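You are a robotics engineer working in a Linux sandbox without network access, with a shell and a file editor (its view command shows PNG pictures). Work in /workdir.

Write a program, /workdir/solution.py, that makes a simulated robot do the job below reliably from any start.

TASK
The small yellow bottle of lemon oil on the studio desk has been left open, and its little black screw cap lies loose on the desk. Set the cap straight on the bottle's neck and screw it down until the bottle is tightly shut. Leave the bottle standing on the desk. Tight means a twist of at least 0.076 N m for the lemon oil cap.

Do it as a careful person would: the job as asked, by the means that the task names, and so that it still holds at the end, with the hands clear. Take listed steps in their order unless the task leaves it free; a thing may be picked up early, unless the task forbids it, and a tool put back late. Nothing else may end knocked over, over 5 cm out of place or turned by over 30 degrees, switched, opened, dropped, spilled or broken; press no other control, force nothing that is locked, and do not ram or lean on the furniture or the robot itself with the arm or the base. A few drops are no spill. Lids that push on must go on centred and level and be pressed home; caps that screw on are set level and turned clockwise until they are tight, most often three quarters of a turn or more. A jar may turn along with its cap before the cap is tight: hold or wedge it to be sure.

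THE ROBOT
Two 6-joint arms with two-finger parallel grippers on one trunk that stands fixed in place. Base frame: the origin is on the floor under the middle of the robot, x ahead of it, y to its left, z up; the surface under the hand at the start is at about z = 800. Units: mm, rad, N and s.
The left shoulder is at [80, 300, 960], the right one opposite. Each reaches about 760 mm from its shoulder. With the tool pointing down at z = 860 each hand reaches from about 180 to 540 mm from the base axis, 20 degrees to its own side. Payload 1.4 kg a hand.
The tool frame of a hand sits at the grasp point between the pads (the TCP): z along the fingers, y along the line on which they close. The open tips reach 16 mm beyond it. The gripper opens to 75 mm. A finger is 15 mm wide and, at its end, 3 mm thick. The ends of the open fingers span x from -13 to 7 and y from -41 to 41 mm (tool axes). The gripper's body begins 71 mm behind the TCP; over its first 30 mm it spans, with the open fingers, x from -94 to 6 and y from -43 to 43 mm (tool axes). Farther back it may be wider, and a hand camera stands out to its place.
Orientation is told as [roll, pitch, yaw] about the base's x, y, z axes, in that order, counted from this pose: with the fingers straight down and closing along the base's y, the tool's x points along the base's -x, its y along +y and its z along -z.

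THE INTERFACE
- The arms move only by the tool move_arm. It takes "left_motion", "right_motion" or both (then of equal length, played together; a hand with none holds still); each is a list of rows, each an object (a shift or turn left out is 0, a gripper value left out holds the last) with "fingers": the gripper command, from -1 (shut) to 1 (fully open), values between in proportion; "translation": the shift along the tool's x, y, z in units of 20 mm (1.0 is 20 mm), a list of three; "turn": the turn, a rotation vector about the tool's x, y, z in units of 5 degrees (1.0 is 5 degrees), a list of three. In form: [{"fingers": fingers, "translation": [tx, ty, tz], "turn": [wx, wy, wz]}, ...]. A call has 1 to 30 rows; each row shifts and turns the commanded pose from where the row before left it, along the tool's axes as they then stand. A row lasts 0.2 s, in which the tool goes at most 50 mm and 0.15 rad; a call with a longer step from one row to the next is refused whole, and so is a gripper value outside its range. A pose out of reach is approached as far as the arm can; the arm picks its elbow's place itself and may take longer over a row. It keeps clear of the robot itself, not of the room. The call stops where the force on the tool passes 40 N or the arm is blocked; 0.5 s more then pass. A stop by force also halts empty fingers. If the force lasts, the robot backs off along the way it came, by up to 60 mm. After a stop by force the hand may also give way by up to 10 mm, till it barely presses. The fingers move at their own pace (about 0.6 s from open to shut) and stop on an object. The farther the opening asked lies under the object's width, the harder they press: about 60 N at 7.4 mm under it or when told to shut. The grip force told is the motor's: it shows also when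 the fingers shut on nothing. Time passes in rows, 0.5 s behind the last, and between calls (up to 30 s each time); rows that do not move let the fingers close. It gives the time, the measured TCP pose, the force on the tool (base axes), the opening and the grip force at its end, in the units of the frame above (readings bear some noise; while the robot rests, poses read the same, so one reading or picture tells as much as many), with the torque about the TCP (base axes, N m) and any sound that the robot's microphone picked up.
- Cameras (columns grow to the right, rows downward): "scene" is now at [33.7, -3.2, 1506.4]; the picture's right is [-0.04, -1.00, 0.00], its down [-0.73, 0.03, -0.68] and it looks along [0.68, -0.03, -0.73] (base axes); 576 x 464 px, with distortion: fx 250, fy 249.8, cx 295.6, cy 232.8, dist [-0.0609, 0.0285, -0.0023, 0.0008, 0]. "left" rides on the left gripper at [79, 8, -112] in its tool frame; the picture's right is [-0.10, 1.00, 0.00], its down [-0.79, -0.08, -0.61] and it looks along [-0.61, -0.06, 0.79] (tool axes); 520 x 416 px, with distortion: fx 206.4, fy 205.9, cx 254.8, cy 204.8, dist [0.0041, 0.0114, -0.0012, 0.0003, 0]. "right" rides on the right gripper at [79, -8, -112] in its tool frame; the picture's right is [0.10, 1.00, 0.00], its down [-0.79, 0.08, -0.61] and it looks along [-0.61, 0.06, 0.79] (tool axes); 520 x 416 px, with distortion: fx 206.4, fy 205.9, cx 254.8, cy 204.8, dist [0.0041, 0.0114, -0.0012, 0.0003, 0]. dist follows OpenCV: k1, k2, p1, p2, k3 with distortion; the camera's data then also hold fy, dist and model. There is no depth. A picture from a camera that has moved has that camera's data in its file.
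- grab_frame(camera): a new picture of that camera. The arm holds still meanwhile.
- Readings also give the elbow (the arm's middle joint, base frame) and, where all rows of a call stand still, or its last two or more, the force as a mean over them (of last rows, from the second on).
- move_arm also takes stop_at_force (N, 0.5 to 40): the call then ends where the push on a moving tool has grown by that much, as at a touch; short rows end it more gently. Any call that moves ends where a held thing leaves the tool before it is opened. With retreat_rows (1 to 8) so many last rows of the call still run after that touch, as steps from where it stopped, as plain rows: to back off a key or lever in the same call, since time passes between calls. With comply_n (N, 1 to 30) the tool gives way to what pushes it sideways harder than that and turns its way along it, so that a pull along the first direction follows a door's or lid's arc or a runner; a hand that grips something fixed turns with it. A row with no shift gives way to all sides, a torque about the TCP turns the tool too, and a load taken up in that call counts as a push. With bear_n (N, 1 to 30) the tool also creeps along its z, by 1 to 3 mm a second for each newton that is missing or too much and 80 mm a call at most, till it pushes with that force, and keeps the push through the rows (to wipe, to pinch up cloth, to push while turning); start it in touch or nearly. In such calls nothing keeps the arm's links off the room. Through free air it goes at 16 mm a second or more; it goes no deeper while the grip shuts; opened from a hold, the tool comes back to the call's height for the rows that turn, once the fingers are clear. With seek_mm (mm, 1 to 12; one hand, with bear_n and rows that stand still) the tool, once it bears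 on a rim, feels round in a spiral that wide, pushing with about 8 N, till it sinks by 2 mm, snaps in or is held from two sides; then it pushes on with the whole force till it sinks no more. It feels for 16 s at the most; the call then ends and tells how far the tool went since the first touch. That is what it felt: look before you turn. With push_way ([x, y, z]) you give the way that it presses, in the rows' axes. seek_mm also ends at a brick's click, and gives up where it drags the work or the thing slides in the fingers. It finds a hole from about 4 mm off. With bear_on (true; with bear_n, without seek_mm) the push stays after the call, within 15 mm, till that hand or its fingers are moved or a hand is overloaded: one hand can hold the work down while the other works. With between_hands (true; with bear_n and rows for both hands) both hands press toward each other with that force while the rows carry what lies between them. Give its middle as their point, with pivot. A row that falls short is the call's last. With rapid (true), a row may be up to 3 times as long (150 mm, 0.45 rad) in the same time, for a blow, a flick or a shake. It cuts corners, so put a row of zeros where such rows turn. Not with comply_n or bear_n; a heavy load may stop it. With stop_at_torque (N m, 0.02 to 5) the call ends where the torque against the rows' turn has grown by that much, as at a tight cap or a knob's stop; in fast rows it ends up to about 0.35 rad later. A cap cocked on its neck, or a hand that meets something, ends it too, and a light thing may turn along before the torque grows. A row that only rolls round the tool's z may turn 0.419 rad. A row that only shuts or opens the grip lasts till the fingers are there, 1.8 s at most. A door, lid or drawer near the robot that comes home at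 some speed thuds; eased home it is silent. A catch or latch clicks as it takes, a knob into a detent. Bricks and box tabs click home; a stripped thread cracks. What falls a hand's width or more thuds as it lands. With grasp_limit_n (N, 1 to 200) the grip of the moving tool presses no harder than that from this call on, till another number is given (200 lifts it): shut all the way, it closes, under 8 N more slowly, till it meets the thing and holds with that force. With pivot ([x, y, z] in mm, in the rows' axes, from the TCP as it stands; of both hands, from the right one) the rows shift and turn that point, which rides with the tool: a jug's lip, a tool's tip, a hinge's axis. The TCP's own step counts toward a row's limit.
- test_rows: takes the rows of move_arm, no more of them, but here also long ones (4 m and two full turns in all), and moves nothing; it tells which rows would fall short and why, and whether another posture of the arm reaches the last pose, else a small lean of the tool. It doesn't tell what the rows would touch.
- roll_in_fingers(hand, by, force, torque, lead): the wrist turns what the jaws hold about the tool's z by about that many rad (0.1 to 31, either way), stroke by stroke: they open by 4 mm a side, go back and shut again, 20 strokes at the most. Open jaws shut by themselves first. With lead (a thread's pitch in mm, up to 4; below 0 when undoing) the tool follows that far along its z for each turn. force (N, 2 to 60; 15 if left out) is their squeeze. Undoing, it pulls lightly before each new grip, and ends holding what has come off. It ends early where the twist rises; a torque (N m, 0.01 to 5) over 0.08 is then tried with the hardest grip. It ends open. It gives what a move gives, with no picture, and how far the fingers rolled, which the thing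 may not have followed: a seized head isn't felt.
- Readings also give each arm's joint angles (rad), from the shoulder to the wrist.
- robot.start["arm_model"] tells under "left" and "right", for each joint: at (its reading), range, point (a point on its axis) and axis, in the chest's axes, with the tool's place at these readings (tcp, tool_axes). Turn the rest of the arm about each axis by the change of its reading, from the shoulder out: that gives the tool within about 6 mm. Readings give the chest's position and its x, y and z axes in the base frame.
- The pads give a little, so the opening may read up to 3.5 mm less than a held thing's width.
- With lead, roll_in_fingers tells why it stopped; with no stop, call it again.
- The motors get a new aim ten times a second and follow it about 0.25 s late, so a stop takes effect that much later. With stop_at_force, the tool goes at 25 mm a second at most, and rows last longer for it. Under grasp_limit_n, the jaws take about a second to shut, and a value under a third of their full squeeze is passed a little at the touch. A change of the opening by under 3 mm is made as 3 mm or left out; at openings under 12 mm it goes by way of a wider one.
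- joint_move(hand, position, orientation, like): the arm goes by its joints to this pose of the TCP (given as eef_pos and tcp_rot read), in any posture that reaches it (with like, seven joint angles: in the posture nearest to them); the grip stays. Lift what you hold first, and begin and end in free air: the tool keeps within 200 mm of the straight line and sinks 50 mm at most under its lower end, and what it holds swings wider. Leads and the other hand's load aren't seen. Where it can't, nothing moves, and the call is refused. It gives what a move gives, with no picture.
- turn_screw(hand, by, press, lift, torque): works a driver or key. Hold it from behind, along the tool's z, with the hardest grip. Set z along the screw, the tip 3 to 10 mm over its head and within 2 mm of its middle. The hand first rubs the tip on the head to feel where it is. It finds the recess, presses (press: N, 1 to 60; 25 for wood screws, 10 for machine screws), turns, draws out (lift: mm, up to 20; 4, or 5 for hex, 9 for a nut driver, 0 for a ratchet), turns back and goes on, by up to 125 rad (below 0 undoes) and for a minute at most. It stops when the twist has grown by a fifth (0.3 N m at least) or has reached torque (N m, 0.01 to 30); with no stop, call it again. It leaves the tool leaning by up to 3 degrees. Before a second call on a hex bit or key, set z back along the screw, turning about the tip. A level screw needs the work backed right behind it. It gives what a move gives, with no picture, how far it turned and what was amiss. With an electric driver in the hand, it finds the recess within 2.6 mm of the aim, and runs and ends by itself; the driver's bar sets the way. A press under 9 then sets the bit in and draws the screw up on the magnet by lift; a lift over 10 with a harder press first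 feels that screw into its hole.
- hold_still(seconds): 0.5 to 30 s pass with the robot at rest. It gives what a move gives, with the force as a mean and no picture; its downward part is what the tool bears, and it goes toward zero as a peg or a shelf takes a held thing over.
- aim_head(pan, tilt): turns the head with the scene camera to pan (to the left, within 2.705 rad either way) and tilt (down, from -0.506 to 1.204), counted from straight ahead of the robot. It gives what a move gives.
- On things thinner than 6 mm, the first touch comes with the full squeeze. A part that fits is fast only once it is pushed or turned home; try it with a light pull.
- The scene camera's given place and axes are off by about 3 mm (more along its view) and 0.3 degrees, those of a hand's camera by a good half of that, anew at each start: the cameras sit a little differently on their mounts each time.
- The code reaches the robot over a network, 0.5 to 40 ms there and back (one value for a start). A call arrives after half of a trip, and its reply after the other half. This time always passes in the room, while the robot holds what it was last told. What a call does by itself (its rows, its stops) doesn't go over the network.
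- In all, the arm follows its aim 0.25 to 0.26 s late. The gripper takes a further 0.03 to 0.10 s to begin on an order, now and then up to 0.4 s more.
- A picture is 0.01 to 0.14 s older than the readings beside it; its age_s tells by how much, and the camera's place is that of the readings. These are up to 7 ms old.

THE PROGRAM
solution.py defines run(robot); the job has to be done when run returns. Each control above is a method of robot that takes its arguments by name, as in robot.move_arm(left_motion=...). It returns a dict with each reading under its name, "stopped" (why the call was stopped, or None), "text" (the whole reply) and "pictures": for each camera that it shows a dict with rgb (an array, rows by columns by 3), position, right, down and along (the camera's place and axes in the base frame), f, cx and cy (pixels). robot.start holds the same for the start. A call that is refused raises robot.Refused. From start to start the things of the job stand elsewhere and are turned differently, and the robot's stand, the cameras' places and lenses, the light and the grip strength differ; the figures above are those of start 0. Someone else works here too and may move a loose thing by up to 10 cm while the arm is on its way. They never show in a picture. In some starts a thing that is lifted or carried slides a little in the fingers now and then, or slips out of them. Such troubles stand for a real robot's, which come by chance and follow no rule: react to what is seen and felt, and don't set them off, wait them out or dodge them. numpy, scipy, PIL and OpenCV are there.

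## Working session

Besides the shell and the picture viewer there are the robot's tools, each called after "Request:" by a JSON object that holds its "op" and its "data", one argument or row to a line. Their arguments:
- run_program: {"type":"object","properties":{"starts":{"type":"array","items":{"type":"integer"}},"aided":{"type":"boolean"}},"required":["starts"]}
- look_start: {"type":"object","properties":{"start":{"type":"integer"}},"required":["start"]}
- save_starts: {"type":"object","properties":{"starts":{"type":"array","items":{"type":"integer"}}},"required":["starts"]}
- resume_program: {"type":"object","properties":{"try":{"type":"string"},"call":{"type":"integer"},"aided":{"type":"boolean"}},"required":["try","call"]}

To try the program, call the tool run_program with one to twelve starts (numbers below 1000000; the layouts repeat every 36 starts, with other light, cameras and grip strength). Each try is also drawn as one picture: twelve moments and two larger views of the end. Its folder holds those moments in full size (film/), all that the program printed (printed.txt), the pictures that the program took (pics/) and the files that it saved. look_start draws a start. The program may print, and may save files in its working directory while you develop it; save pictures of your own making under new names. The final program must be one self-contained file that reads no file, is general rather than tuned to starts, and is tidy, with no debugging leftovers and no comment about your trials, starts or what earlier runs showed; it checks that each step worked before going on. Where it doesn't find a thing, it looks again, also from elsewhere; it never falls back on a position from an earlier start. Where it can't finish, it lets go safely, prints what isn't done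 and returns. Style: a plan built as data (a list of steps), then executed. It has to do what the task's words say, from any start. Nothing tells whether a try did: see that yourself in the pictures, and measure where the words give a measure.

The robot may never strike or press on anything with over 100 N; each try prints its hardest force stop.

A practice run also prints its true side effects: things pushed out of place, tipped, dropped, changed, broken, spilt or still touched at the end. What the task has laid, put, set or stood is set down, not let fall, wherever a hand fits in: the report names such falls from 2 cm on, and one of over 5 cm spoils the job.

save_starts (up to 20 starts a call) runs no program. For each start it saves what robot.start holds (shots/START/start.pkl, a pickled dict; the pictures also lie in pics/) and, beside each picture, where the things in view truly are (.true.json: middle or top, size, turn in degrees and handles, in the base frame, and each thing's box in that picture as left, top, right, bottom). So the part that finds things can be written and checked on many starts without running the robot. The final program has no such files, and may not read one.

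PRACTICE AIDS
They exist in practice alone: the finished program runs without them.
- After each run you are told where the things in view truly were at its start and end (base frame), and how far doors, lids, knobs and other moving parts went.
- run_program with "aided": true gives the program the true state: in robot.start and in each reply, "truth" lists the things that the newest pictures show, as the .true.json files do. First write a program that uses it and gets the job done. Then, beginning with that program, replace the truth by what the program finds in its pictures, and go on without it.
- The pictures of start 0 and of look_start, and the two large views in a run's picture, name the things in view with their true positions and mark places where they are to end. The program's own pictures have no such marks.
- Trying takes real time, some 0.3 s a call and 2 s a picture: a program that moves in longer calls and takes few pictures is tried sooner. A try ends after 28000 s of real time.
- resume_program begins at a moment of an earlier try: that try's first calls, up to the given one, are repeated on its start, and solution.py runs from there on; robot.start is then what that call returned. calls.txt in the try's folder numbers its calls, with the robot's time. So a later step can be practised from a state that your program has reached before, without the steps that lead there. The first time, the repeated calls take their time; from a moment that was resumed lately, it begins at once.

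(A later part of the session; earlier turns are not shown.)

```bash
cd /workdir && cat src/c_job.py
```

```text
# --------------------------------------------------------------------- job

Grasp = namedtuple('Grasp', 'height depth opening force far near')
GRASPS = {BOTTLE: Grasp(height=48, depth=-8, opening=75, force=30, far=110, near=45),
          CAP: Grasp(height=13.5, depth=9, opening=44, force=40, far=115, near=28)}

PARK = {'left': (-10, 235, 160), 'right': (13, 220, 145)}  # yaw, reach, height
BOTTLE_LEAN = 50
UPRIGHT_REACH, BOTTLE_REACH, CAP_REACH = 432, 415, 400     # from the left arm's base
ROOM = 50            # free desk around the bottle's axis
HAND_ROOM = 68       # from the left hand's lane to the bottle's axis
CARRY_HEIGHT = 10
SEAT = 89.0          # height of the loose cap's rim on the bottle
SIGHT_TRIM = (0.5, 0.3)  # along and across the line of sight, for the outlines' blur
AIMS = ((0, 0), (0, 0), (0.6, 0), (0, 0.6), (-0.6, 0), (0, -0.6), (0.9, 0.9), (-0.9, -0.9))
HIGH_LEAN = 8        # the wrist cannot hold the tool upright far above the desk
SET_ROLL, FIRST_ROLL, LAST_ROLL = 80, 105, 30
RUN_PRESSES, TIGHT_PRESSES = (12, 20, 25, 28), (28, 28, 32, 32)  # one stroke for each
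SURE_TWIST = 0.1     # over that of the freely running cap; 0.076 is asked for


class Job:
    def __init__(self, robot):
        self.robot = robot
        self.left, self.right = Arm(robot, 'left'), Arm(robot, 'right')
        self.bottle = self.cap = self.room = self.home = self.loose_rim = None
        self.capped = self.run_down = self.tight = False
        self.aside = self.false_gap = 0.0
        self.twists = []

    # Finding things

    def views(self):
        """Pictures of the desk: from the head, and then from either hand."""
        for pan, tilt in ((0, 1.0), (-0.4, 0.85), (0.4, 1.15)):
            self.robot.aim_head(pan=pan, tilt=tilt)
            yield View(self.robot.grab_frame(camera='scene')['pictures']['scene'])
        for arm in (self.left, self.right):
            yaw = arm.bearing(DESK_GRID.mean(0))
            arm.move(arm.ahead(yaw, 280, 170), facing(yaw, 20))
            view = arm.look()
            self.park(arm)
            yield view

    def look_over_desk(self):
        self.park(self.left)
        self.park(self.right)
        self.bottle = self.cap = None
        for view in self.views():
            if not self.bottle:
                self.bottle, overview = find(view, BOTTLE, DESK_GRID, (10, 0.5, 0.2)), view
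            if not self.bottle:
                continue
            self.capped = self.run_down or bool(find(view, CAP, square(self.bottle.at(SEAT), 8, 2), (10, 3, 0.2)))
            if not (self.capped or self.left.holding):
                self.cap = find(view, CAP, DESK_GRID, (10, 0.5, 0.2))
            if self.cap or self.capped or self.left.holding:
                self.room = free_room(overview, self.bottle, self.cap)
                return
        raise Trouble(f'the {"cap" if self.bottle else "bottle"} is not to be seen')

    def locate(self, arm, shape, guess):
        pose = find_again(arm.look(), shape, guess)
        if not pose:
            raise Trouble(f'the {shape.name} is not where it was')
        return arm.level_by(pose) if shape is BOTTLE and arm is self.left else pose

    def mind_bottle(self, cap):
        """Before the left hand goes down to the cap: see that the bottle is clear, and level by it."""
        view = self.left.look()
        bottle = find(view, BOTTLE, square(cap.foot, 100, 4), (10, 8, 4))
        if bottle and self.lane_gap(cap.foot, bottle.foot) < HAND_ROOM - 20:
            raise Trouble('the bottle stands in the way')
        bottle = find_again(view, BOTTLE, self.bottle)
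        if bottle and level_distance(bottle.foot, cap.foot) < 200:
            self.left.level_by(bottle)

    # Choosing places

    def room_at(self, point):
        return self.room[level_distance(DESK_GRID, point).argmin()]

    def first_free(self, spots):
        return max(spots, key=lambda spot: min(self.room_at(spot), ROOM))

    def lane_gap(self, goal, foot):
        """How far the foot is from the lane that the left hand needs to reach the goal."""
        yaw = self.left.bearing(goal)
        lane = self.left.ahead(yaw, 240, 0), goal + 50 * heading(yaw)
        return level_distance(foot, nearest_on_way(*lane, foot))

    def bottle_spot(self):
        """Where the cap is to be screwed on: within upright reach, and well to the right of the cap."""
        arm, foot = self.left, self.bottle.foot
        if arm.reach(foot) < UPRIGHT_REACH and self.room_at(foot) > ROOM - 12 and arm.bearing(foot) < -33:
            return foot
        wanted = np.clip(arm.bearing(self.cap.foot) - 13, -50, -42) if self.cap else -45
        return self.first_free([arm.ahead(yaw, BOTTLE_REACH, 0) for yaw in np.arange(wanted, -25, 0.5)])

    def cap_spot(self):
        """Where the cap is to be picked up: within upright reach, and clear of the bottle's spot."""
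        arm, foot, beside = self.left, self.cap.foot, self.bottle_spot()
        if arm.reach(foot) < UPRIGHT_REACH and self.lane_gap(foot, beside) > HAND_ROOM:
            return foot
        return arm.ahead(max(arm.bearing(foot), arm.bearing(beside) + 11.5), CAP_REACH, 0)

    def blocks_cap(self, foot):
        way = np.linspace(self.cap.foot, self.cap_spot(), 5)
        return min(self.lane_gap(place, foot) for place in way) < HAND_ROOM

    # Handling things

    def draw_back(self):
        """Bring the hands in level, out from under anything that hangs over the desk."""
        for arm in (self.left, self.right):
            yaw, (_, reach, _) = arm.bearing(arm.position), PARK[arm.side]
            arm.move(arm.ahead(yaw, reach, arm.position[2] - DESK), facing(yaw))

    def park(self, arm):
        yaw, reach, height = PARK[arm.side]
        if np.linalg.norm(arm.position - arm.ahead(yaw, reach, height)) < 20:
            return
        now = arm.bearing(arm.position)
        rise = max(DESK + height - 10 - arm.position[2], 0)
        arm.shift(rise * UP - 0.3 * rise * heading(now))
        arm.move(arm.ahead(now, min(arm.reach(arm.position), 300), height), facing(now, 10))
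        arm.move(arm.ahead(yaw, reach, height), facing(yaw))

    def take(self, arm, shape, pose, lean):
        """Come in along the arm's own line, look twice on the way, and grip."""
        grasp, yaw = GRASPS[shape], arm.bearing(pose.foot)
        axes, high_axes = facing(yaw, lean), facing(yaw, max(lean, HIGH_LEAN))
        back = -facing(yaw, 0.6 * lean)[:, 2]

        def place(distance):
            return pose.at(grasp.height) - grasp.depth * axes[:, 2] + distance * back

        arm.open(grasp.opening)
        arm.move(arm.ahead(yaw, 260, 150), facing(yaw, lean / 3))
        arm.move(arm.ahead(yaw, min(arm.reach(place(grasp.far)), 330 + 3 * lean), 150), high_axes)
        arm.settle(place(grasp.far), high_axes, within=3)
        if shape is CAP:
            self.mind_bottle(pose)
        pose = self.locate(arm, shape, pose)
        arm.settle(place(grasp.near), axes)
        pose = self.locate(arm, shape, pose)
        arm.settle(place(0), axes, within=1, pace=10)
        arm.grip(shape, grasp.force)

    def carry(self, arm, shape, pose, stops, lean):
        """Take the thing, carry it low over the desk along these points, and stand it at the last."""
        self.take(arm, shape, pose, lean)
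        if shape is BOTTLE and self.home is None:
            self.home = pose.foot
        standing, lead = arm.position[2], GRASPS[shape].depth * np.sin(np.radians(lean))
        arm.lift(CARRY_HEIGHT - 2)
        for stop in stops:
            start = arm.position
            goal = stop * [1, 1, 0] - lead * heading(arm.bearing(stop)) + (standing + CARRY_HEIGHT) * UP
            for place in np.linspace(start, goal, int(level_distance(start, goal) / 40) + 2)[1:]:
                arm.move(place, facing(arm.bearing(place), lean), pace=10)
        self.set_down(arm, goal - CARRY_HEIGHT * UP)
        arm.shift(-60 * facing(arm.bearing(arm.position), 0.6 * lean)[:, 2], pace=10)
        self.look_over_desk()

    def set_down(self, arm, place):
        arm.lower(place)
        arm.open(GRASPS[arm.holding].opening)

    def carry_bottle(self, spot):
        start, stops = self.bottle.foot, [spot]
        if self.cap:
            passing = nearest_on_way(start, spot, self.cap.foot) - self.cap.foot
            if np.linalg.norm(passing) < 60:
                stops.insert(0, self.cap.foot + 80 * unit(passing))
        self.carry(self.right, BOTTLE, self.bottle, stops, BOTTLE_LEAN)
        if level_distance(self.bottle.foot, spot) > 30:
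            raise Trouble('the bottle does not stand where it was put')

    # Making things ready

    def put_cap_down(self):
        arm = self.left
        spots = [arm.ahead(yaw, CAP_REACH, 0) for yaw in range(-50, -20)]
        spot = max(spots, key=lambda at: min(self.room_at(at), self.lane_gap(at, self.bottle.foot) - 20))
        yaw, standing = arm.bearing(spot), GRASPS[CAP].height + GRASPS[CAP].depth
        arm.settle(spot + 150 * UP, facing(yaw, HIGH_LEAN), within=3)
        arm.settle(spot + (standing + 20) * UP, facing(yaw), within=3)
        self.set_down(arm, spot + standing * UP)
        self.look_over_desk()

    def clear_way(self):
        spot = self.bottle_spot()
        if self.blocks_cap(spot):
            yaw = self.left.bearing(self.cap.foot) - 13
            spot = self.first_free([self.left.ahead(yaw, reach, 0) for reach in range(BOTTLE_REACH, 600, 5)])
        self.carry_bottle(spot)
        if self.bottle_in_way():
            raise Trouble('the bottle is still in the way')

    def bring_cap(self):
        lean = np.clip((self.left.reach(self.cap.foot) - 400) / 5.3, 10, 45)
        self.carry(self.left, CAP, self.cap, [self.cap_spot()], lean)
        if self.cap_misplaced():
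            raise Trouble('the cap does not stand where it was put')

    def bring_bottle(self):
        self.carry_bottle(self.bottle_spot())
        if self.bottle_misplaced() or self.cap_misplaced():
            raise Trouble('the bottle does not stand within reach and clear of the cap')

    def pick_cap(self):
        self.take(self.left, CAP, self.cap, 0)
        self.cap = None

    # Setting the cap on

    def hover(self):
        """Bring the left hand level above the bottle, a little beyond it, so that the top shows."""
        arm = self.left
        now, yaw = arm.bearing(arm.position), arm.bearing(self.bottle.foot)
        arm.settle(arm.ahead(now, min(arm.reach(arm.position), 385), 152), facing(now, HIGH_LEAN), within=4)
        for height, beyond, lean in ((152, 25, HIGH_LEAN / 2), (144, 12, 0)):
            place = self.bottle.at(height) + beyond * heading(yaw + SET_ROLL)
            arm.settle(place, facing(yaw, lean, SET_ROLL), within=3)
            self.bottle = self.locate(arm, BOTTLE, self.bottle)

    def aim_cap(self, aim):
        """The way from the middle of the held cap's rim to the middle of the neck's top."""
        arm, view = self.left, self.left.look()
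        foot = arm.position + arm.axes @ [0, 0, GRASPS[CAP].depth + GRASPS[CAP].height]
        cap, support = fit(view, CAP, Pose(foot, -arm.axes[:, 2]), (4, 3, 2))
        if support < 0.5:
            raise Trouble('the cap does not sit well in the fingers')
        bottle, support = fit(view, BOTTLE, self.bottle, (3, 3, 0.1), CAP.solids(cap))
        if support < 0.4:
            raise Trouble('the bottle is not where it was')
        self.bottle, self.aside = Pose(bottle.foot, UP), (cap.foot - arm.position) @ arm.axes[:, 1]
        sight = cap.foot - view.origin
        along = unit(sight * [1, 1, 0])
        trim = np.add(SIGHT_TRIM, aim) @ [along, np.cross(UP, along)] + self.false_gap * sight / sight[2]
        return self.bottle.at(BOTTLE.height) - cap.foot + trim

    def feed_cap(self, aim):
        """Steer the cap down by sight. Tells whether it went over the neck."""
        arm, pressed = self.left, 0.0
        for _ in range(50):
            way = self.aim_cap(aim)
            gap, height = max(-way[2], 0), arm.position[2]
            if way[2] > 3.5:
                return True
            if pressed > 7:
                self.false_gap = np.clip(self.false_gap - way[2], -3, 3)
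                break
            centred = np.clip(2 - 2 * level_distance(way, 0) / (0.7 + 0.2 * abs(way[2] + 0.5)), -0.3, 1)
            down = centred * min(1.5 + 0.3 * gap, 6)
            arm.shift(way * [0.6, 0.6, 0] - down * UP)
            pressed = max(pressed + down - height + arm.position[2], 0) * (gap < 3)
        return False

    def set_cap(self):
        arm, self.false_gap = self.left, 0.0
        for aim in AIMS:
            if self.feed_cap(aim):
                break
            arm.lift(4)
        else:
            raise Trouble('the cap does not go onto the neck')
        self.capped = True
        for _ in range(8):
            way = self.aim_cap(aim)
            if way[2] > BOTTLE.height - SEAT - 4:
                break
            arm.shift(way * [0.5, 0.5, 0] - 3 * UP)
        arm.open(GRASPS[CAP].opening)

    # Screwing it down

    def rim_height(self):
        """Look at the capped bottle from above it. Tells how high the cap's rim stands on it."""
        view = self.left.look()
        cover = CAP.solids(Pose(self.bottle.at(SEAT - 1.5), UP))
        bottle, support = fit(view, BOTTLE, self.bottle, (5, 5, 1), cover)
        cap, cap_support = fit(view, CAP, Pose(bottle.at(SEAT - 1.5), bottle.axis), (0.5, 3, 1))
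        if min(support, cap_support) < 0.4:
            raise Trouble('the capped bottle is not where it was')
        self.bottle = self.left.level_by(bottle)
        return (cap.foot - bottle.foot) @ bottle.axis

    def over_cap(self, roll):
        """The pose in which the open fingers stand around the cap."""
        axes = facing(self.left.bearing(self.bottle.foot), 0, roll)
        return self.bottle.at(SEAT + 20) - self.aside * axes[:, 1], axes

    def wind_back(self):
        """Turn the open hand back for the next stroke. Tells the height of the cap's rim."""
        place, axes = self.over_cap(FIRST_ROLL)
        self.left.open(GRASPS[CAP].opening)
        self.left.settle(place + 10 * UP, axes, within=3, pace=10)
        return self.rim_height()

    def stroke(self, press):
        """One clockwise stroke, with the bottle pressed onto the desk. Tells how far the twist has risen."""
        arm, twists = self.left, []
        place, axes = self.over_cap(FIRST_ROLL)
        arm.settle(place, axes, within=0.7)
        arm.grip(CAP, 60)
        place = arm.position
        arm.bear(press, place, axes)
        for roll in np.linspace(FIRST_ROLL, LAST_ROLL, 21)[1:]:
            _, axes = self.over_cap(roll)
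            arm.press(press, place, axes)
            twists.append(arm.read('ft_torque')[2])
        arm.bear(0, place, axes)
        self.twists.append(np.mean(twists[4:]))
        return self.twists[-1] - min(self.twists)

    def run_cap_down(self):
        rim = self.wind_back()
        if self.loose_rim is None:
            self.loose_rim = rim
        for press in RUN_PRESSES:
            self.stroke(press)
            rim = self.wind_back()
        if rim > self.loose_rim - 1:
            raise Trouble('the cap does not come down')
        self.run_down = True

    def tighten_cap(self):
        """A tight cap resists through a whole stroke, in which it takes the bottle along."""
        for press in TIGHT_PRESSES:
            self.wind_back()
            if self.stroke(press) > SURE_TWIST:
                self.tight = True
                self.wind_back()
                return
        raise Trouble('the twist does not rise')

    def return_bottle(self):
        self.carry_bottle(self.home)

    def make_safe(self):
        """Stand what is held low on the desk and let it go; a cap that is held high stays in hand."""
        for arm in (self.left, self.right):
            if not arm.holding:
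                arm.open()
            elif self.capped and arm.holding is CAP:
                arm.bear(0, arm.position, arm.axes)
                arm.open()
            elif arm.position[2] < DESK + BOTTLE.body:
                self.set_down(arm, arm.position * [1, 1, 0] + (DESK + GRASPS[arm.holding].height) * UP)

    # When a step is called for

    def always(self):
        return True

    def cap_in_hand(self):
        return bool(self.left.holding)

    def cap_on_desk(self):
        return bool(self.cap)

    def bottle_in_way(self):
        return self.cap_on_desk() and self.blocks_cap(self.bottle.foot)

    def cap_misplaced(self):
        return self.cap_on_desk() and level_distance(self.cap.foot, self.cap_spot()) > 0

    def bottle_misplaced(self):
        return self.not_tight() and level_distance(self.bottle.foot, self.bottle_spot()) > 0

    def not_run_down(self):
        return not self.run_down

    def not_tight(self):
        return not self.tight

    def bottle_away(self):
        return self.home is not None and level_distance(self.bottle.foot, self.home) > 30


Step = namedtuple('Step', 'name needed action')
MAKE_WAY = [Step('draw the hands back', Job.always, Job.draw_back)]
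CLEAR_HANDS = [Step('let go', Job.always, Job.make_safe),
               Step('look over the desk', Job.always, Job.look_over_desk),
               Step('put the cap down again', Job.cap_in_hand, Job.put_cap_down)]
TIDY_UP = [Step('stand the bottle back in its place', Job.bottle_away, Job.return_bottle)]
PLAN = CLEAR_HANDS + [
    Step('move the bottle out of the way', Job.bottle_in_way, Job.clear_way),
    Step('stand the cap within upright reach', Job.cap_misplaced, Job.bring_cap),
    Step('stand the bottle within upright reach', Job.bottle_misplaced, Job.bring_bottle),
    Step('pick the cap up', Job.cap_on_desk, Job.pick_cap),
    Step('bring the hand above the bottle', Job.not_tight, Job.hover),
    Step('set the cap on the neck', Job.cap_in_hand, Job.set_cap),
    Step('run the cap down the thread', Job.not_run_down, Job.run_cap_down),
    Step('tighten the cap', Job.not_tight, Job.tighten_cap),
    Step('withdraw', Job.always, Job.look_over_desk)] + TIDY_UP
ROUNDS = 8


def execute(job, plan):
    """Carry out the steps that are called for, in their order. Tells whether all of them worked."""
    for step in plan:
        try:
            if step.needed(job):
                step.action(job)
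        except Trouble as trouble:
            print(f'Could not {step.name}: {trouble}.')
            return False
    return True


def run(robot):
    job = Job(robot)
    execute(job, MAKE_WAY)
    if any(execute(job, PLAN) for _ in range(ROUNDS)):
        print('The bottle is tightly shut and stands on the desk.')
        return
    execute(job, CLEAR_HANDS + TIDY_UP)
    print('Not done:', 'the bottle is not back in its place.' if job.tight else 'the cap is not screwed tight.')
```

```bash
cd /workdir && cat src/a_vision.py; cat src/z_dev.py
```

```text
"""Screw the black cap onto the lemon oil bottle.

The right hand stands the bottle where the left hand can work upright above it.
The left hand sets the cap on the neck by its own camera, runs it down in
strokes and tightens it while it presses the bottle onto the desk.
Units: mm, N, N m; angles in degrees.
"""
from collections import namedtuple

import cv2
import numpy as np
from scipy.ndimage import gaussian_filter1d, map_coordinates
from scipy.spatial.transform import Rotation

DESK = 800.0
UP = np.array([0.0, 0.0, 1.0])


# ---------------------------------------------------------------- geometry

def unit(vector):
    return vector / np.linalg.norm(vector, axis=-1, keepdims=True)


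def heading(yaw):
    return np.array([np.cos(np.radians(yaw)), np.sin(np.radians(yaw)), 0.0])


def tipped(axis):
    """The shortest rotation that takes the vertical to this axis."""
    return Rotation.align_vectors([axis], [UP])[0].as_matrix()


def angle_between(a, b):
    return np.degrees(np.arccos(np.clip(unit(a) @ unit(b), -1, 1)))


def square(middle, reach, pitch):
    """A level grid of points around the middle."""
    marks = np.arange(-reach, reach + 1, pitch)
    x, y = np.meshgrid(marks, marks)
    return middle + np.column_stack([x.ravel(), y.ravel(), np.zeros(x.size)])


def nearest_on_way(start, end, points):
    way = end - start
    share = np.clip((points - start) @ way / max(way @ way, 1e-6), 0, 1)
    return start + np.multiply.outer(share, way)


def level_distance(a, b):
    return np.linalg.norm((a - b)[..., :2], axis=-1)


class Pose(namedtuple('Pose', 'foot axis')):
    """Where a round thing is: the middle of its bottom, and its axis."""

    def at(self, height):
        return self.foot + height * self.axis

    def carry(self, points):
        return self.foot + points @ tipped(self.axis).T


class Shape:
    """A round thing made of convex parts, each a list of (radius, height)."""

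    def __init__(self, name, colour, lone, *parts):
        self.name, self.colour, self.lone = name, colour, lone
        self.radius, self.body = max(parts[0])
        self.height = parts[-1][-1][1]
        ring = np.array([heading(yaw) for yaw in range(0, 360, 6)])
        self.parts = [np.vstack([r * ring + h * UP for r, h in part]) for part in parts]

    def solids(self, pose):
        return [pose.carry(part) for part in self.parts]


BOTTLE = Shape('bottle', 'yellow', 0.5, [(22.2, 0), (23, 2), (23, 69.8), (9.8, 86.3)],
               [(7.9, 86.3), (7.9, 104)], [(7.9, 104)])
CAP = Shape('cap', 'black', 1.5, [(11, 0), (11, 21), (10, 22)])
DESK_PITCH = 4
EDGE_NOISE = 0.6
DESK_GRID = square(np.array([460, -40, DESK]), 280, DESK_PITCH)
DESK_SIDE = int(np.sqrt(len(DESK_GRID)))


# ------------------------------------------------------------------ vision

class View:
    """One picture with its camera, and what in it is hidden by the own hand."""

    def __init__(self, picture, lean=np.eye(3), pivot=np.zeros(3)):
        self.rgb = picture['rgb'].astype(np.float32)
        self.origin = pivot + lean @ (np.array(picture['position']) - pivot)
        axes = [picture['right'], picture['down'], picture['along']]
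        self.axes = Rotation.from_matrix(axes).as_matrix() @ lean.T
        self.focal = np.array([picture['f'], picture.get('fy', picture['f'])])
        self.centre = np.array([picture['cx'], picture['cy']])
        self.distortion = picture.get('dist', [0] * 5)
        self.hidden = np.zeros(self.rgb.shape[:2], np.uint8)
        r, g, b = cv2.split(cv2.GaussianBlur(self.rgb, (0, 0), 0.7))
        warmth = np.log(np.maximum(r - b, 0) + 12)
        self.maps = {'yellow': np.clip((2 * g - r - b) / (r + g + b + 30) / 0.15, -0.3, 1),
                     'black': (np.log(100) - warmth) / 1.5}

    def project(self, points):
        local = (points - self.origin) @ self.axes.T
        flat = local[..., :2] / np.maximum(local[..., 2:], 1)
        x, y = np.moveaxis(np.clip(flat, -2, 2), -1, 0)
        k1, k2, p1, p2, k3 = self.distortion
        rr = x * x + y * y
        gain = 1 + rr * (k1 + rr * (k2 + rr * k3))
        bent = [x * gain + 2 * p1 * x * y + p2 * (rr + 2 * x * x),
                y * gain + 2 * p2 * x * y + p1 * (rr + 2 * y * y)]
        return np.stack(bent, -1) * self.focal + self.centre

    def mask(self, solids, margin):
        """The pixels covered by convex solids, each given by its corners."""
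        mask = np.zeros_like(self.hidden)
        for corners in solids:
            hull = cv2.convexHull(np.round(self.project(corners)).astype(np.int32))
            cv2.fillConvexPoly(mask, hull, 1)
        return cv2.dilate(mask, cv2.getStructuringElement(cv2.MORPH_ELLIPSE, (2 * margin + 1,) * 2))


def sample(image, pixels, outside=0.0):
    where = [pixels[..., 1], pixels[..., 0]]
    return map_coordinates(image, where, output=np.float32, order=1, cval=outside)


def search(view, shape, feet):
    """How well the shape, standing upright, shows at each of these places."""
    sight = unit(feet + shape.body / 2 * UP - view.origin)
    across = unit(np.cross(sight, UP))
    frames = np.stack([across, np.cross(UP, across), np.cross(across, sight), 0 * sight + UP], 1)
    r, h, gap = shape.radius, shape.body, 6
    inside = [(s * r, 0, 0, level * h) for s in (-0.6, 0, 0.6) for level in (0.2, 0.5, 0.8)]
    inside += [(s * r, -0.5 * r, 0, 0.1 * h) for s in (-0.4, 0.4)]
    inside += [(s * r, 0.2 * r, 0, h) for s in (-0.4, 0.4)]
    around = [(s * (r + gap), 0, 0, level * h) for s in (-1, 1) for level in (0, 0.5, 1)]
    around += [(x * (r + gap), -y * r, -y * gap, 0) for x, y, _ in map(heading, (45, 90, 135))]
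    around += [(x * (r + gap), y * r, y * gap, h) for x, y, _ in map(heading, (45, 135))]
    around += [(0, r, gap, shape.height)]

    def colours(offsets):
        pixels = view.project(feet[:, None] + np.array(offsets) @ frames)
        seen = sample(view.hidden, pixels, outside=1) < 0.5
        return np.ma.array(sample(view.maps[shape.colour], pixels), mask=~seen)

    inner, outer = colours(inside), colours(around)
    score = inner.mean(1) - outer.mean(1) - shape.lone * outer.std(1)
    return np.where((inner.count(1) >= 9) & (outer.count(1) >= 7), score.filled(-1), -1)


def outline(view, shape, pose, hidden):
    """Visible points of the parts' outlines, in the shape's frame.

    Also gives their normals in the picture, and which of them lie before another part.
    Of those, only the rim of a flat top shows well enough to be used.
    """
    solids, found = shape.solids(pose), []
    from_above = angle_between(view.origin - pose.at(shape.height), pose.axis) < 70
    for index, part in enumerate(shape.parts):
        pixels = view.project(solids[index])
        hull = cv2.convexHull(pixels.astype(np.float32), returnPoints=False)[:, 0]
        hull = np.append(hull, hull[0])
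        edges = np.diff(pixels[hull], axis=0)
        run = np.append(0, np.cumsum(np.linalg.norm(edges, axis=1)))
        marks = np.arange(0.5, run[-1], 1.5)
        points = np.column_stack([np.interp(marks, run, column) for column in part[hull].T])
        normals = unit(edges[np.searchsorted(run, marks) - 1] @ [[0, -1], [1, 0]])
        pixels = view.project(pose.carry(points))
        inner = sample(view.mask(solids[:index], 0), pixels + 1.5 * normals) > 0.5
        covered = sample(hidden | view.mask(solids[index + 1:], 1), pixels, outside=1) > 0.5
        seen = ~covered & (~inner | (from_above and np.ptp(part[:, 2]) == 0))
        found.append((points[seen], normals[seen], inner[seen]))
    return [np.concatenate(column) for column in zip(*found)]


def find_edges(view, shape, pixels, normals, inner, reach):
    """How far out along each normal the shape's edge lies, and how clear it is (0 to 1)."""
    steps = np.arange(-reach - 2, reach + 2.01, 0.25)
    lines = pixels[:, None] + steps[:, None] * normals[:, None]
    colour = np.stack([sample(channel, lines) for channel in cv2.split(view.rgb)], -1)
    slope = np.linalg.norm(gaussian_filter1d(colour, 2.5, axis=1, order=1), axis=-1) * 4
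    member = sample(view.maps[shape.colour], lines)
    drop = np.clip(member[:, :-16] - member[:, 16:], 0, 0.6) / 0.6
    drop[inner] = reach <= 3
    before, here, after = slope[:, 7:-9], slope[:, 8:-8], slope[:, 9:-7]
    clarity = ((here >= before) & (here > after)) * drop * here ** 2 / (here ** 2 + 80)
    best = np.arange(len(pixels)), clarity.argmax(1)
    bend = np.maximum(2 * here - before - after, 1e-3)[best]
    shift = np.clip((after - before)[best] / bend / 2, -0.5, 0.5)
    return steps[8:-8][best[1]] + 0.25 * shift, clarity[best]


def fit(view, shape, guess, spread, covered=()):
    """Refine a pose by the outline; gives it with the share of the outline that agrees.

    spread tells how far off the guess may be: sideways, in height and in tilt.
    """
    def placed(change):
        return Pose(guess.foot + change[:3], unit(guess.axis + np.append(change[3:], 0)))

    hidden = view.hidden | view.mask(covered, 2)
    prior = np.diag(np.array([spread[0], spread[0], spread[1], *np.radians([spread[2]] * 2)]) ** -2.0)
    change = np.zeros(5)
    for reach in (7, 5, 3, 2, 1.5):
        points, normals, inner = outline(view, shape, placed(change), hidden)
        if np.sum(~inner) < 12:
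            return guess, 0.0
        pixels = view.project(placed(change).carry(points))
        offsets, clarity = find_edges(view, shape, pixels, normals, inner, reach)
        edges = pixels + offsets[:, None] * normals

        def misses(trial):
            return np.sum((view.project(placed(trial).carry(points)) - edges) * normals, axis=1)

        miss = misses(change)
        slopes = np.column_stack([(misses(change + d) - miss) / 1e-3 for d in 1e-3 * np.eye(5)])
        for _ in range(6):
            weighted = slopes.T * clarity / (1 + (miss / (0.25 * reach)) ** 2) / EDGE_NOISE ** 2
            step = -np.linalg.solve(weighted @ slopes + prior, weighted @ miss + prior @ change)
            change, miss = change + step, miss + slopes @ step
    if angle_between(placed(change).axis, guess.axis) > 12:
        return guess, 0.0
    return placed(change), np.mean(((np.abs(miss) < 0.8) & (clarity > 0.05))[~inner])


def find(view, shape, feet, spread):
    """The pose of the shape, if it stands at one of these places, else None."""
    scores = search(view, shape, feet)
    best, best_merit = None, 0.2
    for _ in range(3):
        foot, score = feet[scores.argmax()], scores.max()
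        if score <= best_merit:
            break
        pose, support = fit(view, shape, Pose(foot, UP), spread)
        if score * support > best_merit:
            best, best_merit = pose, score * support
        scores = np.where(level_distance(feet, foot) < 1.5 * shape.radius, -1, scores)
    return best


def find_again(view, shape, guess):
    """The pose of the shape in a hand's picture, if it still stands near the guess, else None."""
    spread = (10, 8, 4 if shape is BOTTLE else 1)
    found = find(view, shape, square(guess.foot, 30, 2), spread)
    fits = [fit(view, shape, start, spread) for start in (guess, found) if start]
    pose, support = fit(view, shape, max(fits, key=lambda result: result[1])[0], spread)
    return pose if support > 0.5 else None


def free_room(view, bottle, cap):
    """For each point of DESK_GRID, the distance to the desk's edge or to any other thing."""
    ours = view.mask(BOTTLE.solids(bottle) + (CAP.solids(cap) if cap else []), 3)
    pixels = view.project(DESK_GRID)
    warmth = sample(view.rgb[..., 0] - view.rgb[..., 2], pixels)
    wood = warmth > 0.45 * np.percentile(warmth, 70)
    free = (wood | (sample(ours, pixels) > 0)).reshape(DESK_SIDE, DESK_SIDE)
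    between_arms = np.abs(DESK_GRID[::DESK_SIDE, 1]) < 160
    before_edge = free[between_arms].mean(0) < 0.45
    room = cv2.distanceTransform(np.uint8(free & ~before_edge), cv2.DIST_L2, 5) * DESK_PITCH
    patches = cv2.connectedComponents(np.uint8(room > 20))[1].ravel()
    return room.ravel() * (patches == patches[room.argmax()])


# ======================= development logging =======================
import builtins, pickle, functools, traceback
np.set_printoptions(precision=1, suppress=True, linewidth=170)
_f = open('log.txt', 'w'); _L = {'pics': [], 'fits': []}; _S = {'calls': 0, 'truth': ''}
def _log(*a):
    if not _S.get('quiet') or 'aim_cap' in a[0] or '!' in a[0]: builtins.print(*a, file=_f, flush=True)
def print(*a): builtins.print(*a); _log('PRINT', *a)
class _Proxy:
    def __init__(s, r): s._r = r; s.start = r.start; s.Refused = r.Refused
    def __getattr__(s, n):
        f = getattr(s._r, n)
        def g(**k):
            _S['calls'] += 1; r = f(**k)
            if n == 'grab_frame':
                t = {x['name'][10:]: x for x in r.get('truth') or [] if 'lemon' in x['name']}
                _L['pics'].append((k['camera'], r['pictures'][k['camera']], t))
                _log(f" pic{len(_L['pics'])-1} @{_S['calls']} {k['camera']}", *[f"{a[0]}{[int(c) for c in v['centre']]} t{v['tilt']} y{int(v['yaw'])}" for a, v in t.items()])
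            elif 'text' in r:
                e = [l for l in r['text'].split('\n') if not l.startswith(('left_', 'right_', 'chest', 'head', 'time', 'left joints', 'right joints'))]
                if e and 'bear_n' not in k and n == 'move_arm': _log('   !', ' | '.join(x[:200] for x in e))
                _L.setdefault('moves', []).append((_S['calls'], n, k, {a: b for a, b in r.items() if a not in ('pictures', 'truth', 'arm_model')}))
            return r
        return g
_fit = fit
def fit(view, shape, guess, spread, covered=()):
    p, q = _fit(view, shape, guess, spread, covered)
    _L['fits'].append(dict(pic=len(_L['pics']) - 1, shape=shape.name, guess=tuple(guess), spread=spread, covered=covered, pose=tuple(p), q=q, origin=view.origin, axes=view.axes, hidden=np.packbits(view.hidden)))
    if _L['pics'][-1][0] != 'scene' or q > .5: _log(f"    fit{len(_L['fits'])-1} {shape.name} {p.foot} ax{np.degrees(p.axis[:2])} q{q:.2f}")
    return p, q
def _wrap(cls, name, show):
    f = getattr(cls, name)
    @functools.wraps(f)
    def g(s, *a, **k):
        c = _S['calls']; r = f(s, *a, **k); _log(f"  {name} @{c}-{_S['calls']}", show(s, r, *a, **k)); return r
    setattr(cls, name, g)
_wrap(Arm, 'lower', lambda s, r, *a, **k: f'{s.position} F{s.read("ft_force")}')
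_wrap(Arm, 'lift', lambda s, r, *a, **k: f'{s.position} F{s.read("ft_force")}')
_wrap(Arm, 'grip', lambda s, r, *a, **k: f'{s.side} {s.position} w{s.read("gripper_width")} lev{np.degrees(s.levelling[:2, 2])}')
_wrap(Job, 'rim_height', lambda s, r: f'{r:.2f}')
def _aim(s, r, aim):
    c = Pose(*_L['fits'][-2]['pose']); u = unit((c.foot - _L['fits'][-2]['origin']) * [1, 1, 0]); M = np.array([u, np.cross(UP, u), UP]); t = _L['pics'][-1][2]
    tr = M @ (np.array(t['bottle']['centre']) - t['cap']['centre'] + [0, 0, 63]) if len(t) == 2 else ''
    _L.setdefault('aims', []).append((M @ r, tr, s.false_gap, len(_L['fits']) - 1))
    return f"p{len(_L['pics'])-1} f{len(_L['fits'])-1} way{M @ r} true{tr} cap{(c.foot - s.left.position) @ s.left.axes} q{_L['fits'][-2]['q']:.1f},{_L['fits'][-1]['q']:.1f} fg{s.false_gap:.1f}"
_wrap(Job, 'aim_cap', _aim)
def _quiet(f):
    def g(*a):
        _S['quiet'] = True
        try: return f(*a)
        finally: _S['quiet'] = False
    return g
Job.aim_cap = _quiet(Job.aim_cap)
def _tw(s, r, *a, **k):
    m = [x for x in _L['moves'] if x[1] == 'move_arm']; g = max(i for i, x in enumerate(m) if 'grasp_limit_n' in x[2])
    return f'{r:.3f} Tz ' + ' '.join(('*' if 'grasp_limit_n' in x[2] else '') + str(round(100 * x[3]['left_ft_torque'][2])) for x in m[g - 6:])
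_wrap(Job, 'stroke', _tw)
def _step(name, f):
    def g(job): _log('==', name, '@', _S['calls']); return f(job)
    return g
PLAN = [Step(p.name, p.needed, _step(p.name, p.action)) for p in PLAN]
_run = run
def run(robot):
    try: _run(_Proxy(robot))
    except Exception: _log(traceback.format_exc()); raise
    finally: pickle.dump(_L, open('log.pkl', 'wb'))
```

```bash
cd /workdir && ls runs | tail -15; cat runs/032_start22/printed.txt | head -40; grep -n -v '^    fit' runs/032_start22/log.txt | cut -c1-220 | sed -n 1,140p
```

```text
031_start6
031_start8
031_start9
032_start14
032_start15
032_start16
032_start17
032_start19
032_start20
032_start22
032_start23
032_start24
032_start25
032_start26
032_start37
Could not move the bottle out of the way: the bottle is not where it was.
Could not set the cap on the neck: the left arm was stopped: stopped in row 1 (left hand): the force on the tool passed its limit at 40 N (the readings are from after the stop); the commanded pose is now the measured one.
Could not put the cap down again: the left arm was stopped: stopped in row 4 (left hand): the force on the tool passed its limit at 40 N (the readings are from after the stop); the commanded pose is now the measured one.
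Could not look over the desk: the bottle is not to be seen.
Could not put the cap down again: the left arm was stopped: stopped in row 4 (left hand): the force on the tool passed its limit at 43 N (the readings are from after the stop); the commanded pose is now the measured one.
Could not put the cap down again: the left arm was stopped: stopped in row 5 (left hand): the force on the tool passed its limit at 40 N (the readings are from after the stop); the commanded pose is now the measured one.
Could not put the cap down again: the left arm was stopped: stopped in row 3 (left hand): the force on the tool passed its limit at 40 N (the readings are from after the stop); the commanded pose is now the measured one.
Could not put the cap down again: the left arm was stopped: stopped in row 3 (left hand): the force on the tool passed its limit at 44 N (the readings are from after the stop); the commanded pose is now the measured one.
Could not look over the desk: the bottle is not to be seen.
Not done: the cap is not screwed tight.
1:== let go @ 2
2:== look over the desk @ 4
3: pic0 @12 scene b[497, -28, 852] t0 y12 c[430, 40, 811] t0 y-90
6:== move the bottle out of the way @ 12
7: pic1 @20 right b[497, -28, 852] t0 y12 c[430, 40, 811] t0 y-90
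12:PRINT Could not move the bottle out of the way: the bottle is not where it was.
13:== let go @ 20
14:== look over the desk @ 22
15: pic2 @27 scene b[497, -28, 852] t0 y12 c[430, 40, 811] t0 y-90
18:== move the bottle out of the way @ 27
19: pic3 @34 right b[497, -28, 852] t0 y12 c[430, 40, 811] t0 y-90
25: pic4 @38 right b[497, -28, 852] t0 y12 c[430, 40, 811] t0 y-90
30:  grip @40-41 right [499.9  -8.7 862.9] w42.2 lev[0. 0.]
31:  lift @41-48 [499.2 -10.3 871.6] F[ 1.1  1.4 -3.9]
32:  lower @52-62 [348.9   1.7 864.3] F[-2.4 -3.4  0.7]
33: pic5 @69 scene b[353, -22, 852] t0 y25 c[430, 40, 811] t0 y-90
36:== stand the cap within upright reach @ 69
37: pic6 @75 left b[353, -22, 852] t0 y25 c[430, 40, 811] t0 y-90
43: pic7 @77 left b[353, -22, 852] t0 y25 c[430, 40, 811] t0 y-90
48: pic8 @81 left b[353, -22, 852] t0 y25 c[430, 40, 811] t0 y-90
53:  grip @90-91 left [424.6  35.9 820.2] w21.1 lev[ 0.6 -2.6]
54:  lift @91-95 [423.   36.9 829.2] F[-1.5  0.9 -2.1]
55:  lower @97-108 [392.   70.2 819.7] F[-3.3  1.5  1.2]
56: pic9 @115 scene b[353, -22, 852] t0 y25 c[397, 73, 811] t0 y-90
59:== pick the cap up @ 115
60: pic10 @121 left b[353, -22, 852] t0 y25 c[397, 73, 811] t0 y-90
66: pic11 @123 left b[353, -22, 852] t0 y25 c[397, 73, 811] t0 y-90
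71: pic12 @129 left b[353, -22, 852] t0 y25 c[397, 73, 811] t0 y-90
76:  grip @139-140 left [393.5  68.4 823.8] w21.1 lev[ 0.7 -2.9]
77:== bring the hand above the bottle @ 140
78: pic13 @146 left b[353, -22, 852] t0 y25 c[374, 1, 938] t4 y-24
83: pic14 @149 left b[353, -22, 852] t0 y25 c[367, -17, 926] t1 y-24
88:== set the cap on the neck @ 149
89:  aim_cap @149-151 p15 f56 way[-14.3   1.4 -14.6] true[-14.8   1.8 -11. ] cap[-2.5  0.4 24.8] q1.0,1.0 fg0.0
90:  aim_cap @152-154 p16 f58 way[-5.3  0.9 -8.8] true[-6.2  1.1 -6. ] cap[-2.6  0.4 24.8] q1.0,1.0 fg0.0
91:  aim_cap @155-157 p17 f60 way[-3.   1.2 -8.7] true[-4.  1. -6.] cap[-2.4  0.6 24.5] q1.0,1.0 fg0.0
92:  aim_cap @158-160 p18 f62 way[-0.7  0.7 -9.9] true[-1.8  0.9 -7. ] cap[-2.2  0.7 24.6] q1.0,1.0 fg0.0
93:  aim_cap @161-163 p19 f64 way[ 0.1 -0.5 -4.4] true[-1.4 -0.4 -2. ] cap[-2.7  0.6 24.7] q1.0,1.0 fg0.0
94:  aim_cap @164-166 p20 f66 way[ 0.2  0.5 -3.2] true[-0.9  0.5  0. ] cap[-2.4  0.6 24.6] q1.0,1.0 fg0.0
95:  aim_cap @167-169 p21 f68 way[-0.   0.7 -2.4] true[-0.9  0.5  0. ] cap[-2.6  0.6 24.7] q1.0,1.0 fg0.0
96:  aim_cap @170-172 p22 f70 way[ 0.1  0.7 -2.5] true[-0.9  0.5  0. ] cap[-2.6  0.4 24.9] q1.0,1.0 fg0.0
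97:  aim_cap @173-175 p23 f72 way[ 0.1  0.7 -2.4] true[-0.9  0.5  0. ] cap[-2.3  0.4 24.7] q1.0,1.0 fg0.0
98:  aim_cap @176-178 p24 f74 way[ 0.1  0.7 -2.5] true[-0.9  0.5  0. ] cap[-2.3  0.4 24.7] q1.0,1.0 fg0.0
99:  aim_cap @179-181 p25 f76 way[ 0.3  0.7 -2.6] true[-0.9  0.4  0. ] cap[-2.6  0.5 24.7] q1.0,1.0 fg0.0
100:  aim_cap @182-184 p26 f78 way[ 1.  -0.8  1.3] true[-0.5 -0.9  4. ] cap[-2.1  0.5 24.8] q1.0,1.0 fg0.0
101:  aim_cap @185-187 p27 f80 way[ 1.  -0.7  1.3] true[-0.5 -0.9  4. ] cap[-2.2  0.6 24.6] q1.0,1.0 fg0.0
102:  aim_cap @188-190 p28 f82 way[ 1.  -0.7  1.3] true[-0.5 -0.9  4. ] cap[-2.1  0.7 24.7] q1.0,1.0 fg0.0
103:  aim_cap @191-193 p29 f84 way[ 0.9 -0.4  0.8] true[-0.5 -0.9  4. ] cap[-2.5  0.7 24.8] q1.0,0.9 fg0.0
104:  aim_cap @194-196 p30 f86 way[0.5 0.2 0.6] true[0. 0. 3.] cap[-2.6  0.7 24.4] q1.0,1.0 fg0.0
105:  aim_cap @197-199 p31 f88 way[0.5 0.2 0.5] true[0. 0. 3.] cap[-2.7  0.8 24.4] q1.0,1.0 fg0.0
106:  aim_cap @200-202 p32 f90 way[0.5 0.2 1.3] true[0. 0. 4.] cap[-2.2  0.4 24.8] q1.0,1.0 fg0.0
107:  aim_cap @203-205 p33 f92 way[0.2 0.6 1.4] true[-0.9  0.5  4. ] cap[-2.5  0.6 24.6] q1.0,1.0 fg0.0
108:  aim_cap @206-208 p34 f94 way[0.4 0.5 2.6] true[-0.9  0.5  5. ] cap[-2.2  0.2 24.9] q1.0,1.0 fg0.0
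109:  aim_cap @209-211 p35 f96 way[0.3 0.6 3.3] true[-0.9  0.5  6. ] cap[-2.4  0.6 25. ] q1.0,1.0 fg0.0
110:  lift @211-213 [353.8 -26.6 928.8] F[-4.   2.8 -1.4]
111:  aim_cap @213-215 p36 f98 way[ 1.8  0.5 -4.2] true[-0.9  0.5  1. ] cap[-2.3  0.7 25. ] q1.0,1.0 fg-3.0
112:  aim_cap @216-218 p37 f100 way[ 1.6  0.6 -5.6] true[-0.9  0.5  0. ] cap[-2.4  0.7 24.8] q1.0,1.0 fg-3.0
113:  aim_cap @219-221 p38 f102 way[ 0.9  0.4 -5.9] true[-2.2  0.   0. ] cap[-2.4  0.7 24.8] q1.0,1.0 fg-3.0
114:  aim_cap @222-224 p39 f104 way[-0.4  1.1 -5.4] true[-3.1  0.4  0. ] cap[-2.6  0.5 24.8] q1.0,1.0 fg-3.0
115:  aim_cap @225-227 p40 f106 way[-0.5  1.  -5.4] true[-3.1  0.4  0. ] cap[-2.5  0.3 24.8] q1.0,1.0 fg-3.0
116:  aim_cap @228-230 p41 f108 way[-0.2  1.  -5.5] true[-3.1  0.4  0. ] cap[-2.5  0.4 24.8] q1.0,1.0 fg-3.0
117:  aim_cap @231-233 p42 f110 way[-0.3  1.  -5.4] true[-3.1  0.4  0. ] cap[-2.7  0.4 24.8] q1.0,1.0 fg-3.0
118:  aim_cap @234-236 p43 f112 way[-0.2  1.  -5.5] true[-3.1  0.4  0. ] cap[-2.6  0.4 24.8] q1.0,1.0 fg-3.0
119:  aim_cap @237-239 p44 f114 way[-0.   1.  -5.7] true[-3.1  0.3  0. ] cap[-2.4  0.3 24.8] q1.0,1.0 fg-3.0
120:  aim_cap @240-242 p45 f116 way[ 0.1  0.9 -5.6] true[-3.2  0.3  0. ] cap[-2.2  0.6 24.5] q1.0,1.0 fg-3.0
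121:  aim_cap @243-245 p46 f118 way[ 0.2  0.9 -5.8] true[-3.2  0.2  0. ] cap[-2.2  0.8 24.6] q1.0,1.0 fg-3.0
122:  aim_cap @246-248 p47 f120 way[ 0.4  1.  -5.9] true[-2.2 -0.2  0. ] cap[-2.1  0.5 24.7] q1.0,1.0 fg-3.0
123:  aim_cap @249-251 p48 f122 way[ 0.4  0.9 -6.1] true[-2.2 -0.2  0. ] cap[-2.5  0.6 25. ] q1.0,1.0 fg-3.0
124:  aim_cap @252-254 p49 f124 way[ 0.5  0.9 -6.1] true[-2.2 -0.2  0. ] cap[-2.5  0.6 24.8] q1.0,1.0 fg-3.0
125:  aim_cap @255-257 p50 f126 way[ 0.4  0.8 -6. ] true[-2.2 -0.2  0. ] cap[-2.3  0.5 25. ] q0.9,1.0 fg-3.0
126:  aim_cap @258-260 p51 f128 way[ 0.4  0.9 -6.1] true[-2.2 -0.3  0. ] cap[-2.3  0.4 24.8] q0.9,1.0 fg-3.0
127:  aim_cap @261-263 p52 f130 way[ 0.4  0.8 -6.2] true[-2.2 -0.3  0. ] cap[-2.3  0.4 24.9] q0.9,1.0 fg-3.0
128:  aim_cap @264-266 p53 f132 way[ 0.3  0.8 -6.1] true[-2.2 -0.3 -1. ] cap[-2.5  0.3 24.7] q1.0,1.0 fg-3.0
129:  aim_cap @267-269 p54 f134 way[ 0.2  0.8 -5.9] true[-2.2 -0.4 -1. ] cap[-2.6  0.4 24.8] q1.0,1.0 fg-3.0
130:  aim_cap @270-272 p55 f136 way[-0.1  0.7 -5.8] true[-2.5 -1.3 -1. ] cap[-2.5  0.3 25. ] q0.9,1.0 fg-3.0
131:  aim_cap @273-275 p56 f138 way[-0.1  0.7 -5.9] true[-2.5 -1.4 -1. ] cap[-2.4  0.4 24.8] q0.9,1.0 fg-3.0
132:  aim_cap @276-278 p57 f140 way[-0.3  0.7 -5.8] true[-2.5 -1.4 -1. ] cap[-2.6  0.5 25. ] q0.9,1.0 fg-3.0
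133:  aim_cap @279-281 p58 f142 way[-0.2  0.7 -6.2] true[-2.4 -1.4 -1. ] cap[-2.7  0.4 24.8] q1.0,1.0 fg-3.0
134:  aim_cap @282-284 p59 f144 way[-0.3  0.6 -6.3] true[-2.4 -1.4 -1. ] cap[-2.2  0.7 25. ] q0.9,1.0 fg-3.0
135:  aim_cap @285-287 p60 f146 way[-0.3  0.6 -6.4] true[-2.4 -1.5 -1. ] cap[-2.4  0.5 24.7] q0.9,0.9 fg-3.0
136:  aim_cap @288-290 p61 f148 way[-0.4  0.6 -6.7] true[-3.4 -1.3 -1. ] cap[-2.4  0.5 24.8] q0.9,1.0 fg-3.0
137:  aim_cap @291-293 p62 f150 way[-0.7  0.6 -6.6] true[-3.4 -1.3 -1. ] cap[-2.4  0.3 24.8] q0.9,1.0 fg-3.0
138:  aim_cap @294-296 p63 f152 way[-0.9  0.7 -6.7] true[-3.4 -1.3 -1. ] cap[-2.4  0.5 24.8] q0.9,1.0 fg-3.0
139:  aim_cap @297-299 p64 f154 way[-1.1  0.7 -6.7] true[-3.3 -1.4 -1. ] cap[-2.3  0.5 24.5] q0.9,1.0 fg-3.0
140:  aim_cap @300-302 p65 f156 way[-1.5  0.9 -6.4] true[-3.5 -2.4 -1. ] cap[-2.   0.7 24.3] q0.9,1.0 fg-3.0
141:  aim_cap @303-305 p66 f158 way[-1.6  0.9 -6.3] true[-3.5 -2.4 -1. ] cap[-2.   0.4 24.3] q0.9,1.0 fg-3.0
142:  aim_cap @306-308 p67 f160 way[-1.7  0.9 -6.1] true[-3.5 -2.4 -1. ] cap[-2.1  0.6 24.2] q0.9,1.0 fg-3.0
143:  aim_cap @309-311 p68 f162 way[-1.7  0.9 -6.1] true[-3.5 -2.4 -1. ] cap[-1.8  0.4 24.2] q0.9,1.0 fg-3.0
144:  aim_cap @312-314 p69 f164 way[-1.6  0.7 -6.1] true[-3.5 -2.4 -1. ] cap[-1.8  0.3 24.2] q0.9,1.0 fg-3.0
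145:  aim_cap @315-317 p70 f166 way[-1.7  0.7 -6.1] true[-3.5 -2.5 -1. ] cap[-1.9  0.6 24.1] q0.9,1.0 fg-3.0
146:  aim_cap @318-320 p71 f168 way[-1.7  0.6 -6.1] true[-3.5 -2.5 -1. ] cap[-1.9  0.6 24.1] q0.9,1.0 fg-3.0
147:  aim_cap @321-323 p72 f170 way[-1.6  0.5 -6.4] true[-3.4 -2.5 -1. ] cap[-2.   0.9 23.9] q0.9,1.0 fg-3.0
148:  aim_cap @324-326 p73 f172 way[-1.6  0.5 -6.2] true[-3.4 -2.5 -1. ] cap[-2.   0.9 23.9] q0.9,1.0 fg-3.0
149:  aim_cap @327-329 p74 f174 way[-1.7  0.3 -6.2] true[-3.4 -2.5 -1. ] cap[-2.1  0.6 24.2] q0.9,1.0 fg-3.0
150:  aim_cap @330-332 p75 f176 way[-1.6  0.3 -6.3] true[-3.4 -2.5 -1. ] cap[-2.1  0.7 24.1] q0.9,1.0 fg-3.0
151:  aim_cap @333-335 p76 f178 way[-1.5  0.2 -6.2] true[-2.4 -2.7 -1. ] cap[-2.4  0.6 24.3] q0.9,1.0 fg-3.0
152:  aim_cap @336-338 p77 f180 way[-1.6  0.3 -5.9] true[-2.4 -2.7 -1. ] cap[-2.   0.4 24.1] q0.9,1.0 fg-3.0
153:  aim_cap @339-341 p78 f182 way[-1.5  0.3 -6. ] true[-2.4 -2.7 -1. ] cap[-2.1  0.5 24.1] q0.9,1.0 fg-3.0
154:   ! stops so far: 1, the hardest at 40 N | stopped in row 1 (left hand): the force on the tool passed its limit at 40 N (the readings are from after the stop); the commanded pose is now the measured one
155:PRINT Could not set the cap on the neck: the left arm was stopped: stopped in row 1 (left hand): the force on the tool passed its limit at 40 N (the readings are from after the stop); the commanded pose is now the me
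156:== let go @ 343
157:   ! stops so far: 1, the hardest at 40 N
158:== look over the desk @ 344
159:   ! stops so far: 1, the hardest at 40 N
160:   ! stops so far: 1, the hardest at 40 N
161:   ! stops so far: 1, the hardest at 40 N
162: pic79 @349 scene b[293, 258, 901] t1 y-15 c[292, 258, 949] t1 y-66
163: pic80 @351 scene b[293, 258, 901] t1 y-15 c[293, 258, 949] t1 y-66
164: pic81 @353 scene b[294, 258, 901] t1 y-15 c[293, 258, 949] t1 y-66
165:== put the cap down again @ 353
166:   ! stops so far: 1, the hardest at 40 N
167:   ! stops so far: 2, the hardest at 40 N | stopped in row 4 (left hand): the force on the tool passed its limit at 40 N (the readings are from after the stop); the commanded pose is now the measured one
168:PRINT Could not put the cap down again: the left arm was stopped: stopped in row 4 (left hand): the force on the tool passed its limit at 40 N (the readings are from after the stop); the commanded pose is now the mea
169:== let go @ 355
170:   ! stops so far: 2, the hardest at 40 N
171:== look over the desk @ 356
172:   ! stops so far: 2, the hardest at 40 N
173:   ! stops so far: 2, the hardest at 40 N
174:   ! stops so far: 2, the hardest at 40 N
175: pic82 @361 scene b[296, 259, 900] t1 y-13 c[295, 259, 948] t1 y-66
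176: pic83 @363 scene b[296, 259, 900] t1 y-13 c[295, 259, 948] t1 y-66
177: pic84 @365 scene b[296, 259, 900] t1 y-13 c[295, 259, 948] t1 y-66
178:   ! stops so far: 2, the hardest at 40 N
179:   ! stops so far: 2, the hardest at 40 N
180: pic85 @368 left b[288, 115, 910] t19 y-43 c[276, 124, 955] t19 y-97
181:   ! stops so far: 2, the hardest at 40 N
182:   ! stops so far: 2, the hardest at 40 N
183:   ! stops so far: 2, the hardest at 40 N
187:   ! stops so far: 2, the hardest at 40 N
188:   ! stops so far: 2, the hardest at 40 N
189: pic86 @374 right b[294, 257, 902] t0 y-14 c[293, 257, 949] t0 y-67
190:   ! stops so far: 2, the hardest at 40 N
191:   ! stops so far: 2, the hardest at 40 N
192:   ! stops so far: 2, the hardest at 40 N
196:PRINT Could not look over the desk: the bottle is not to be seen.
197:== let go @ 377
198:   ! stops so far: 2, the hardest at 40 N
199:== look over the desk @ 378
200: pic87 @380 scene b[294, 257, 902] t0 y-14 c[293, 257, 949] t0 y-67
201:== put the cap down again @ 380
```

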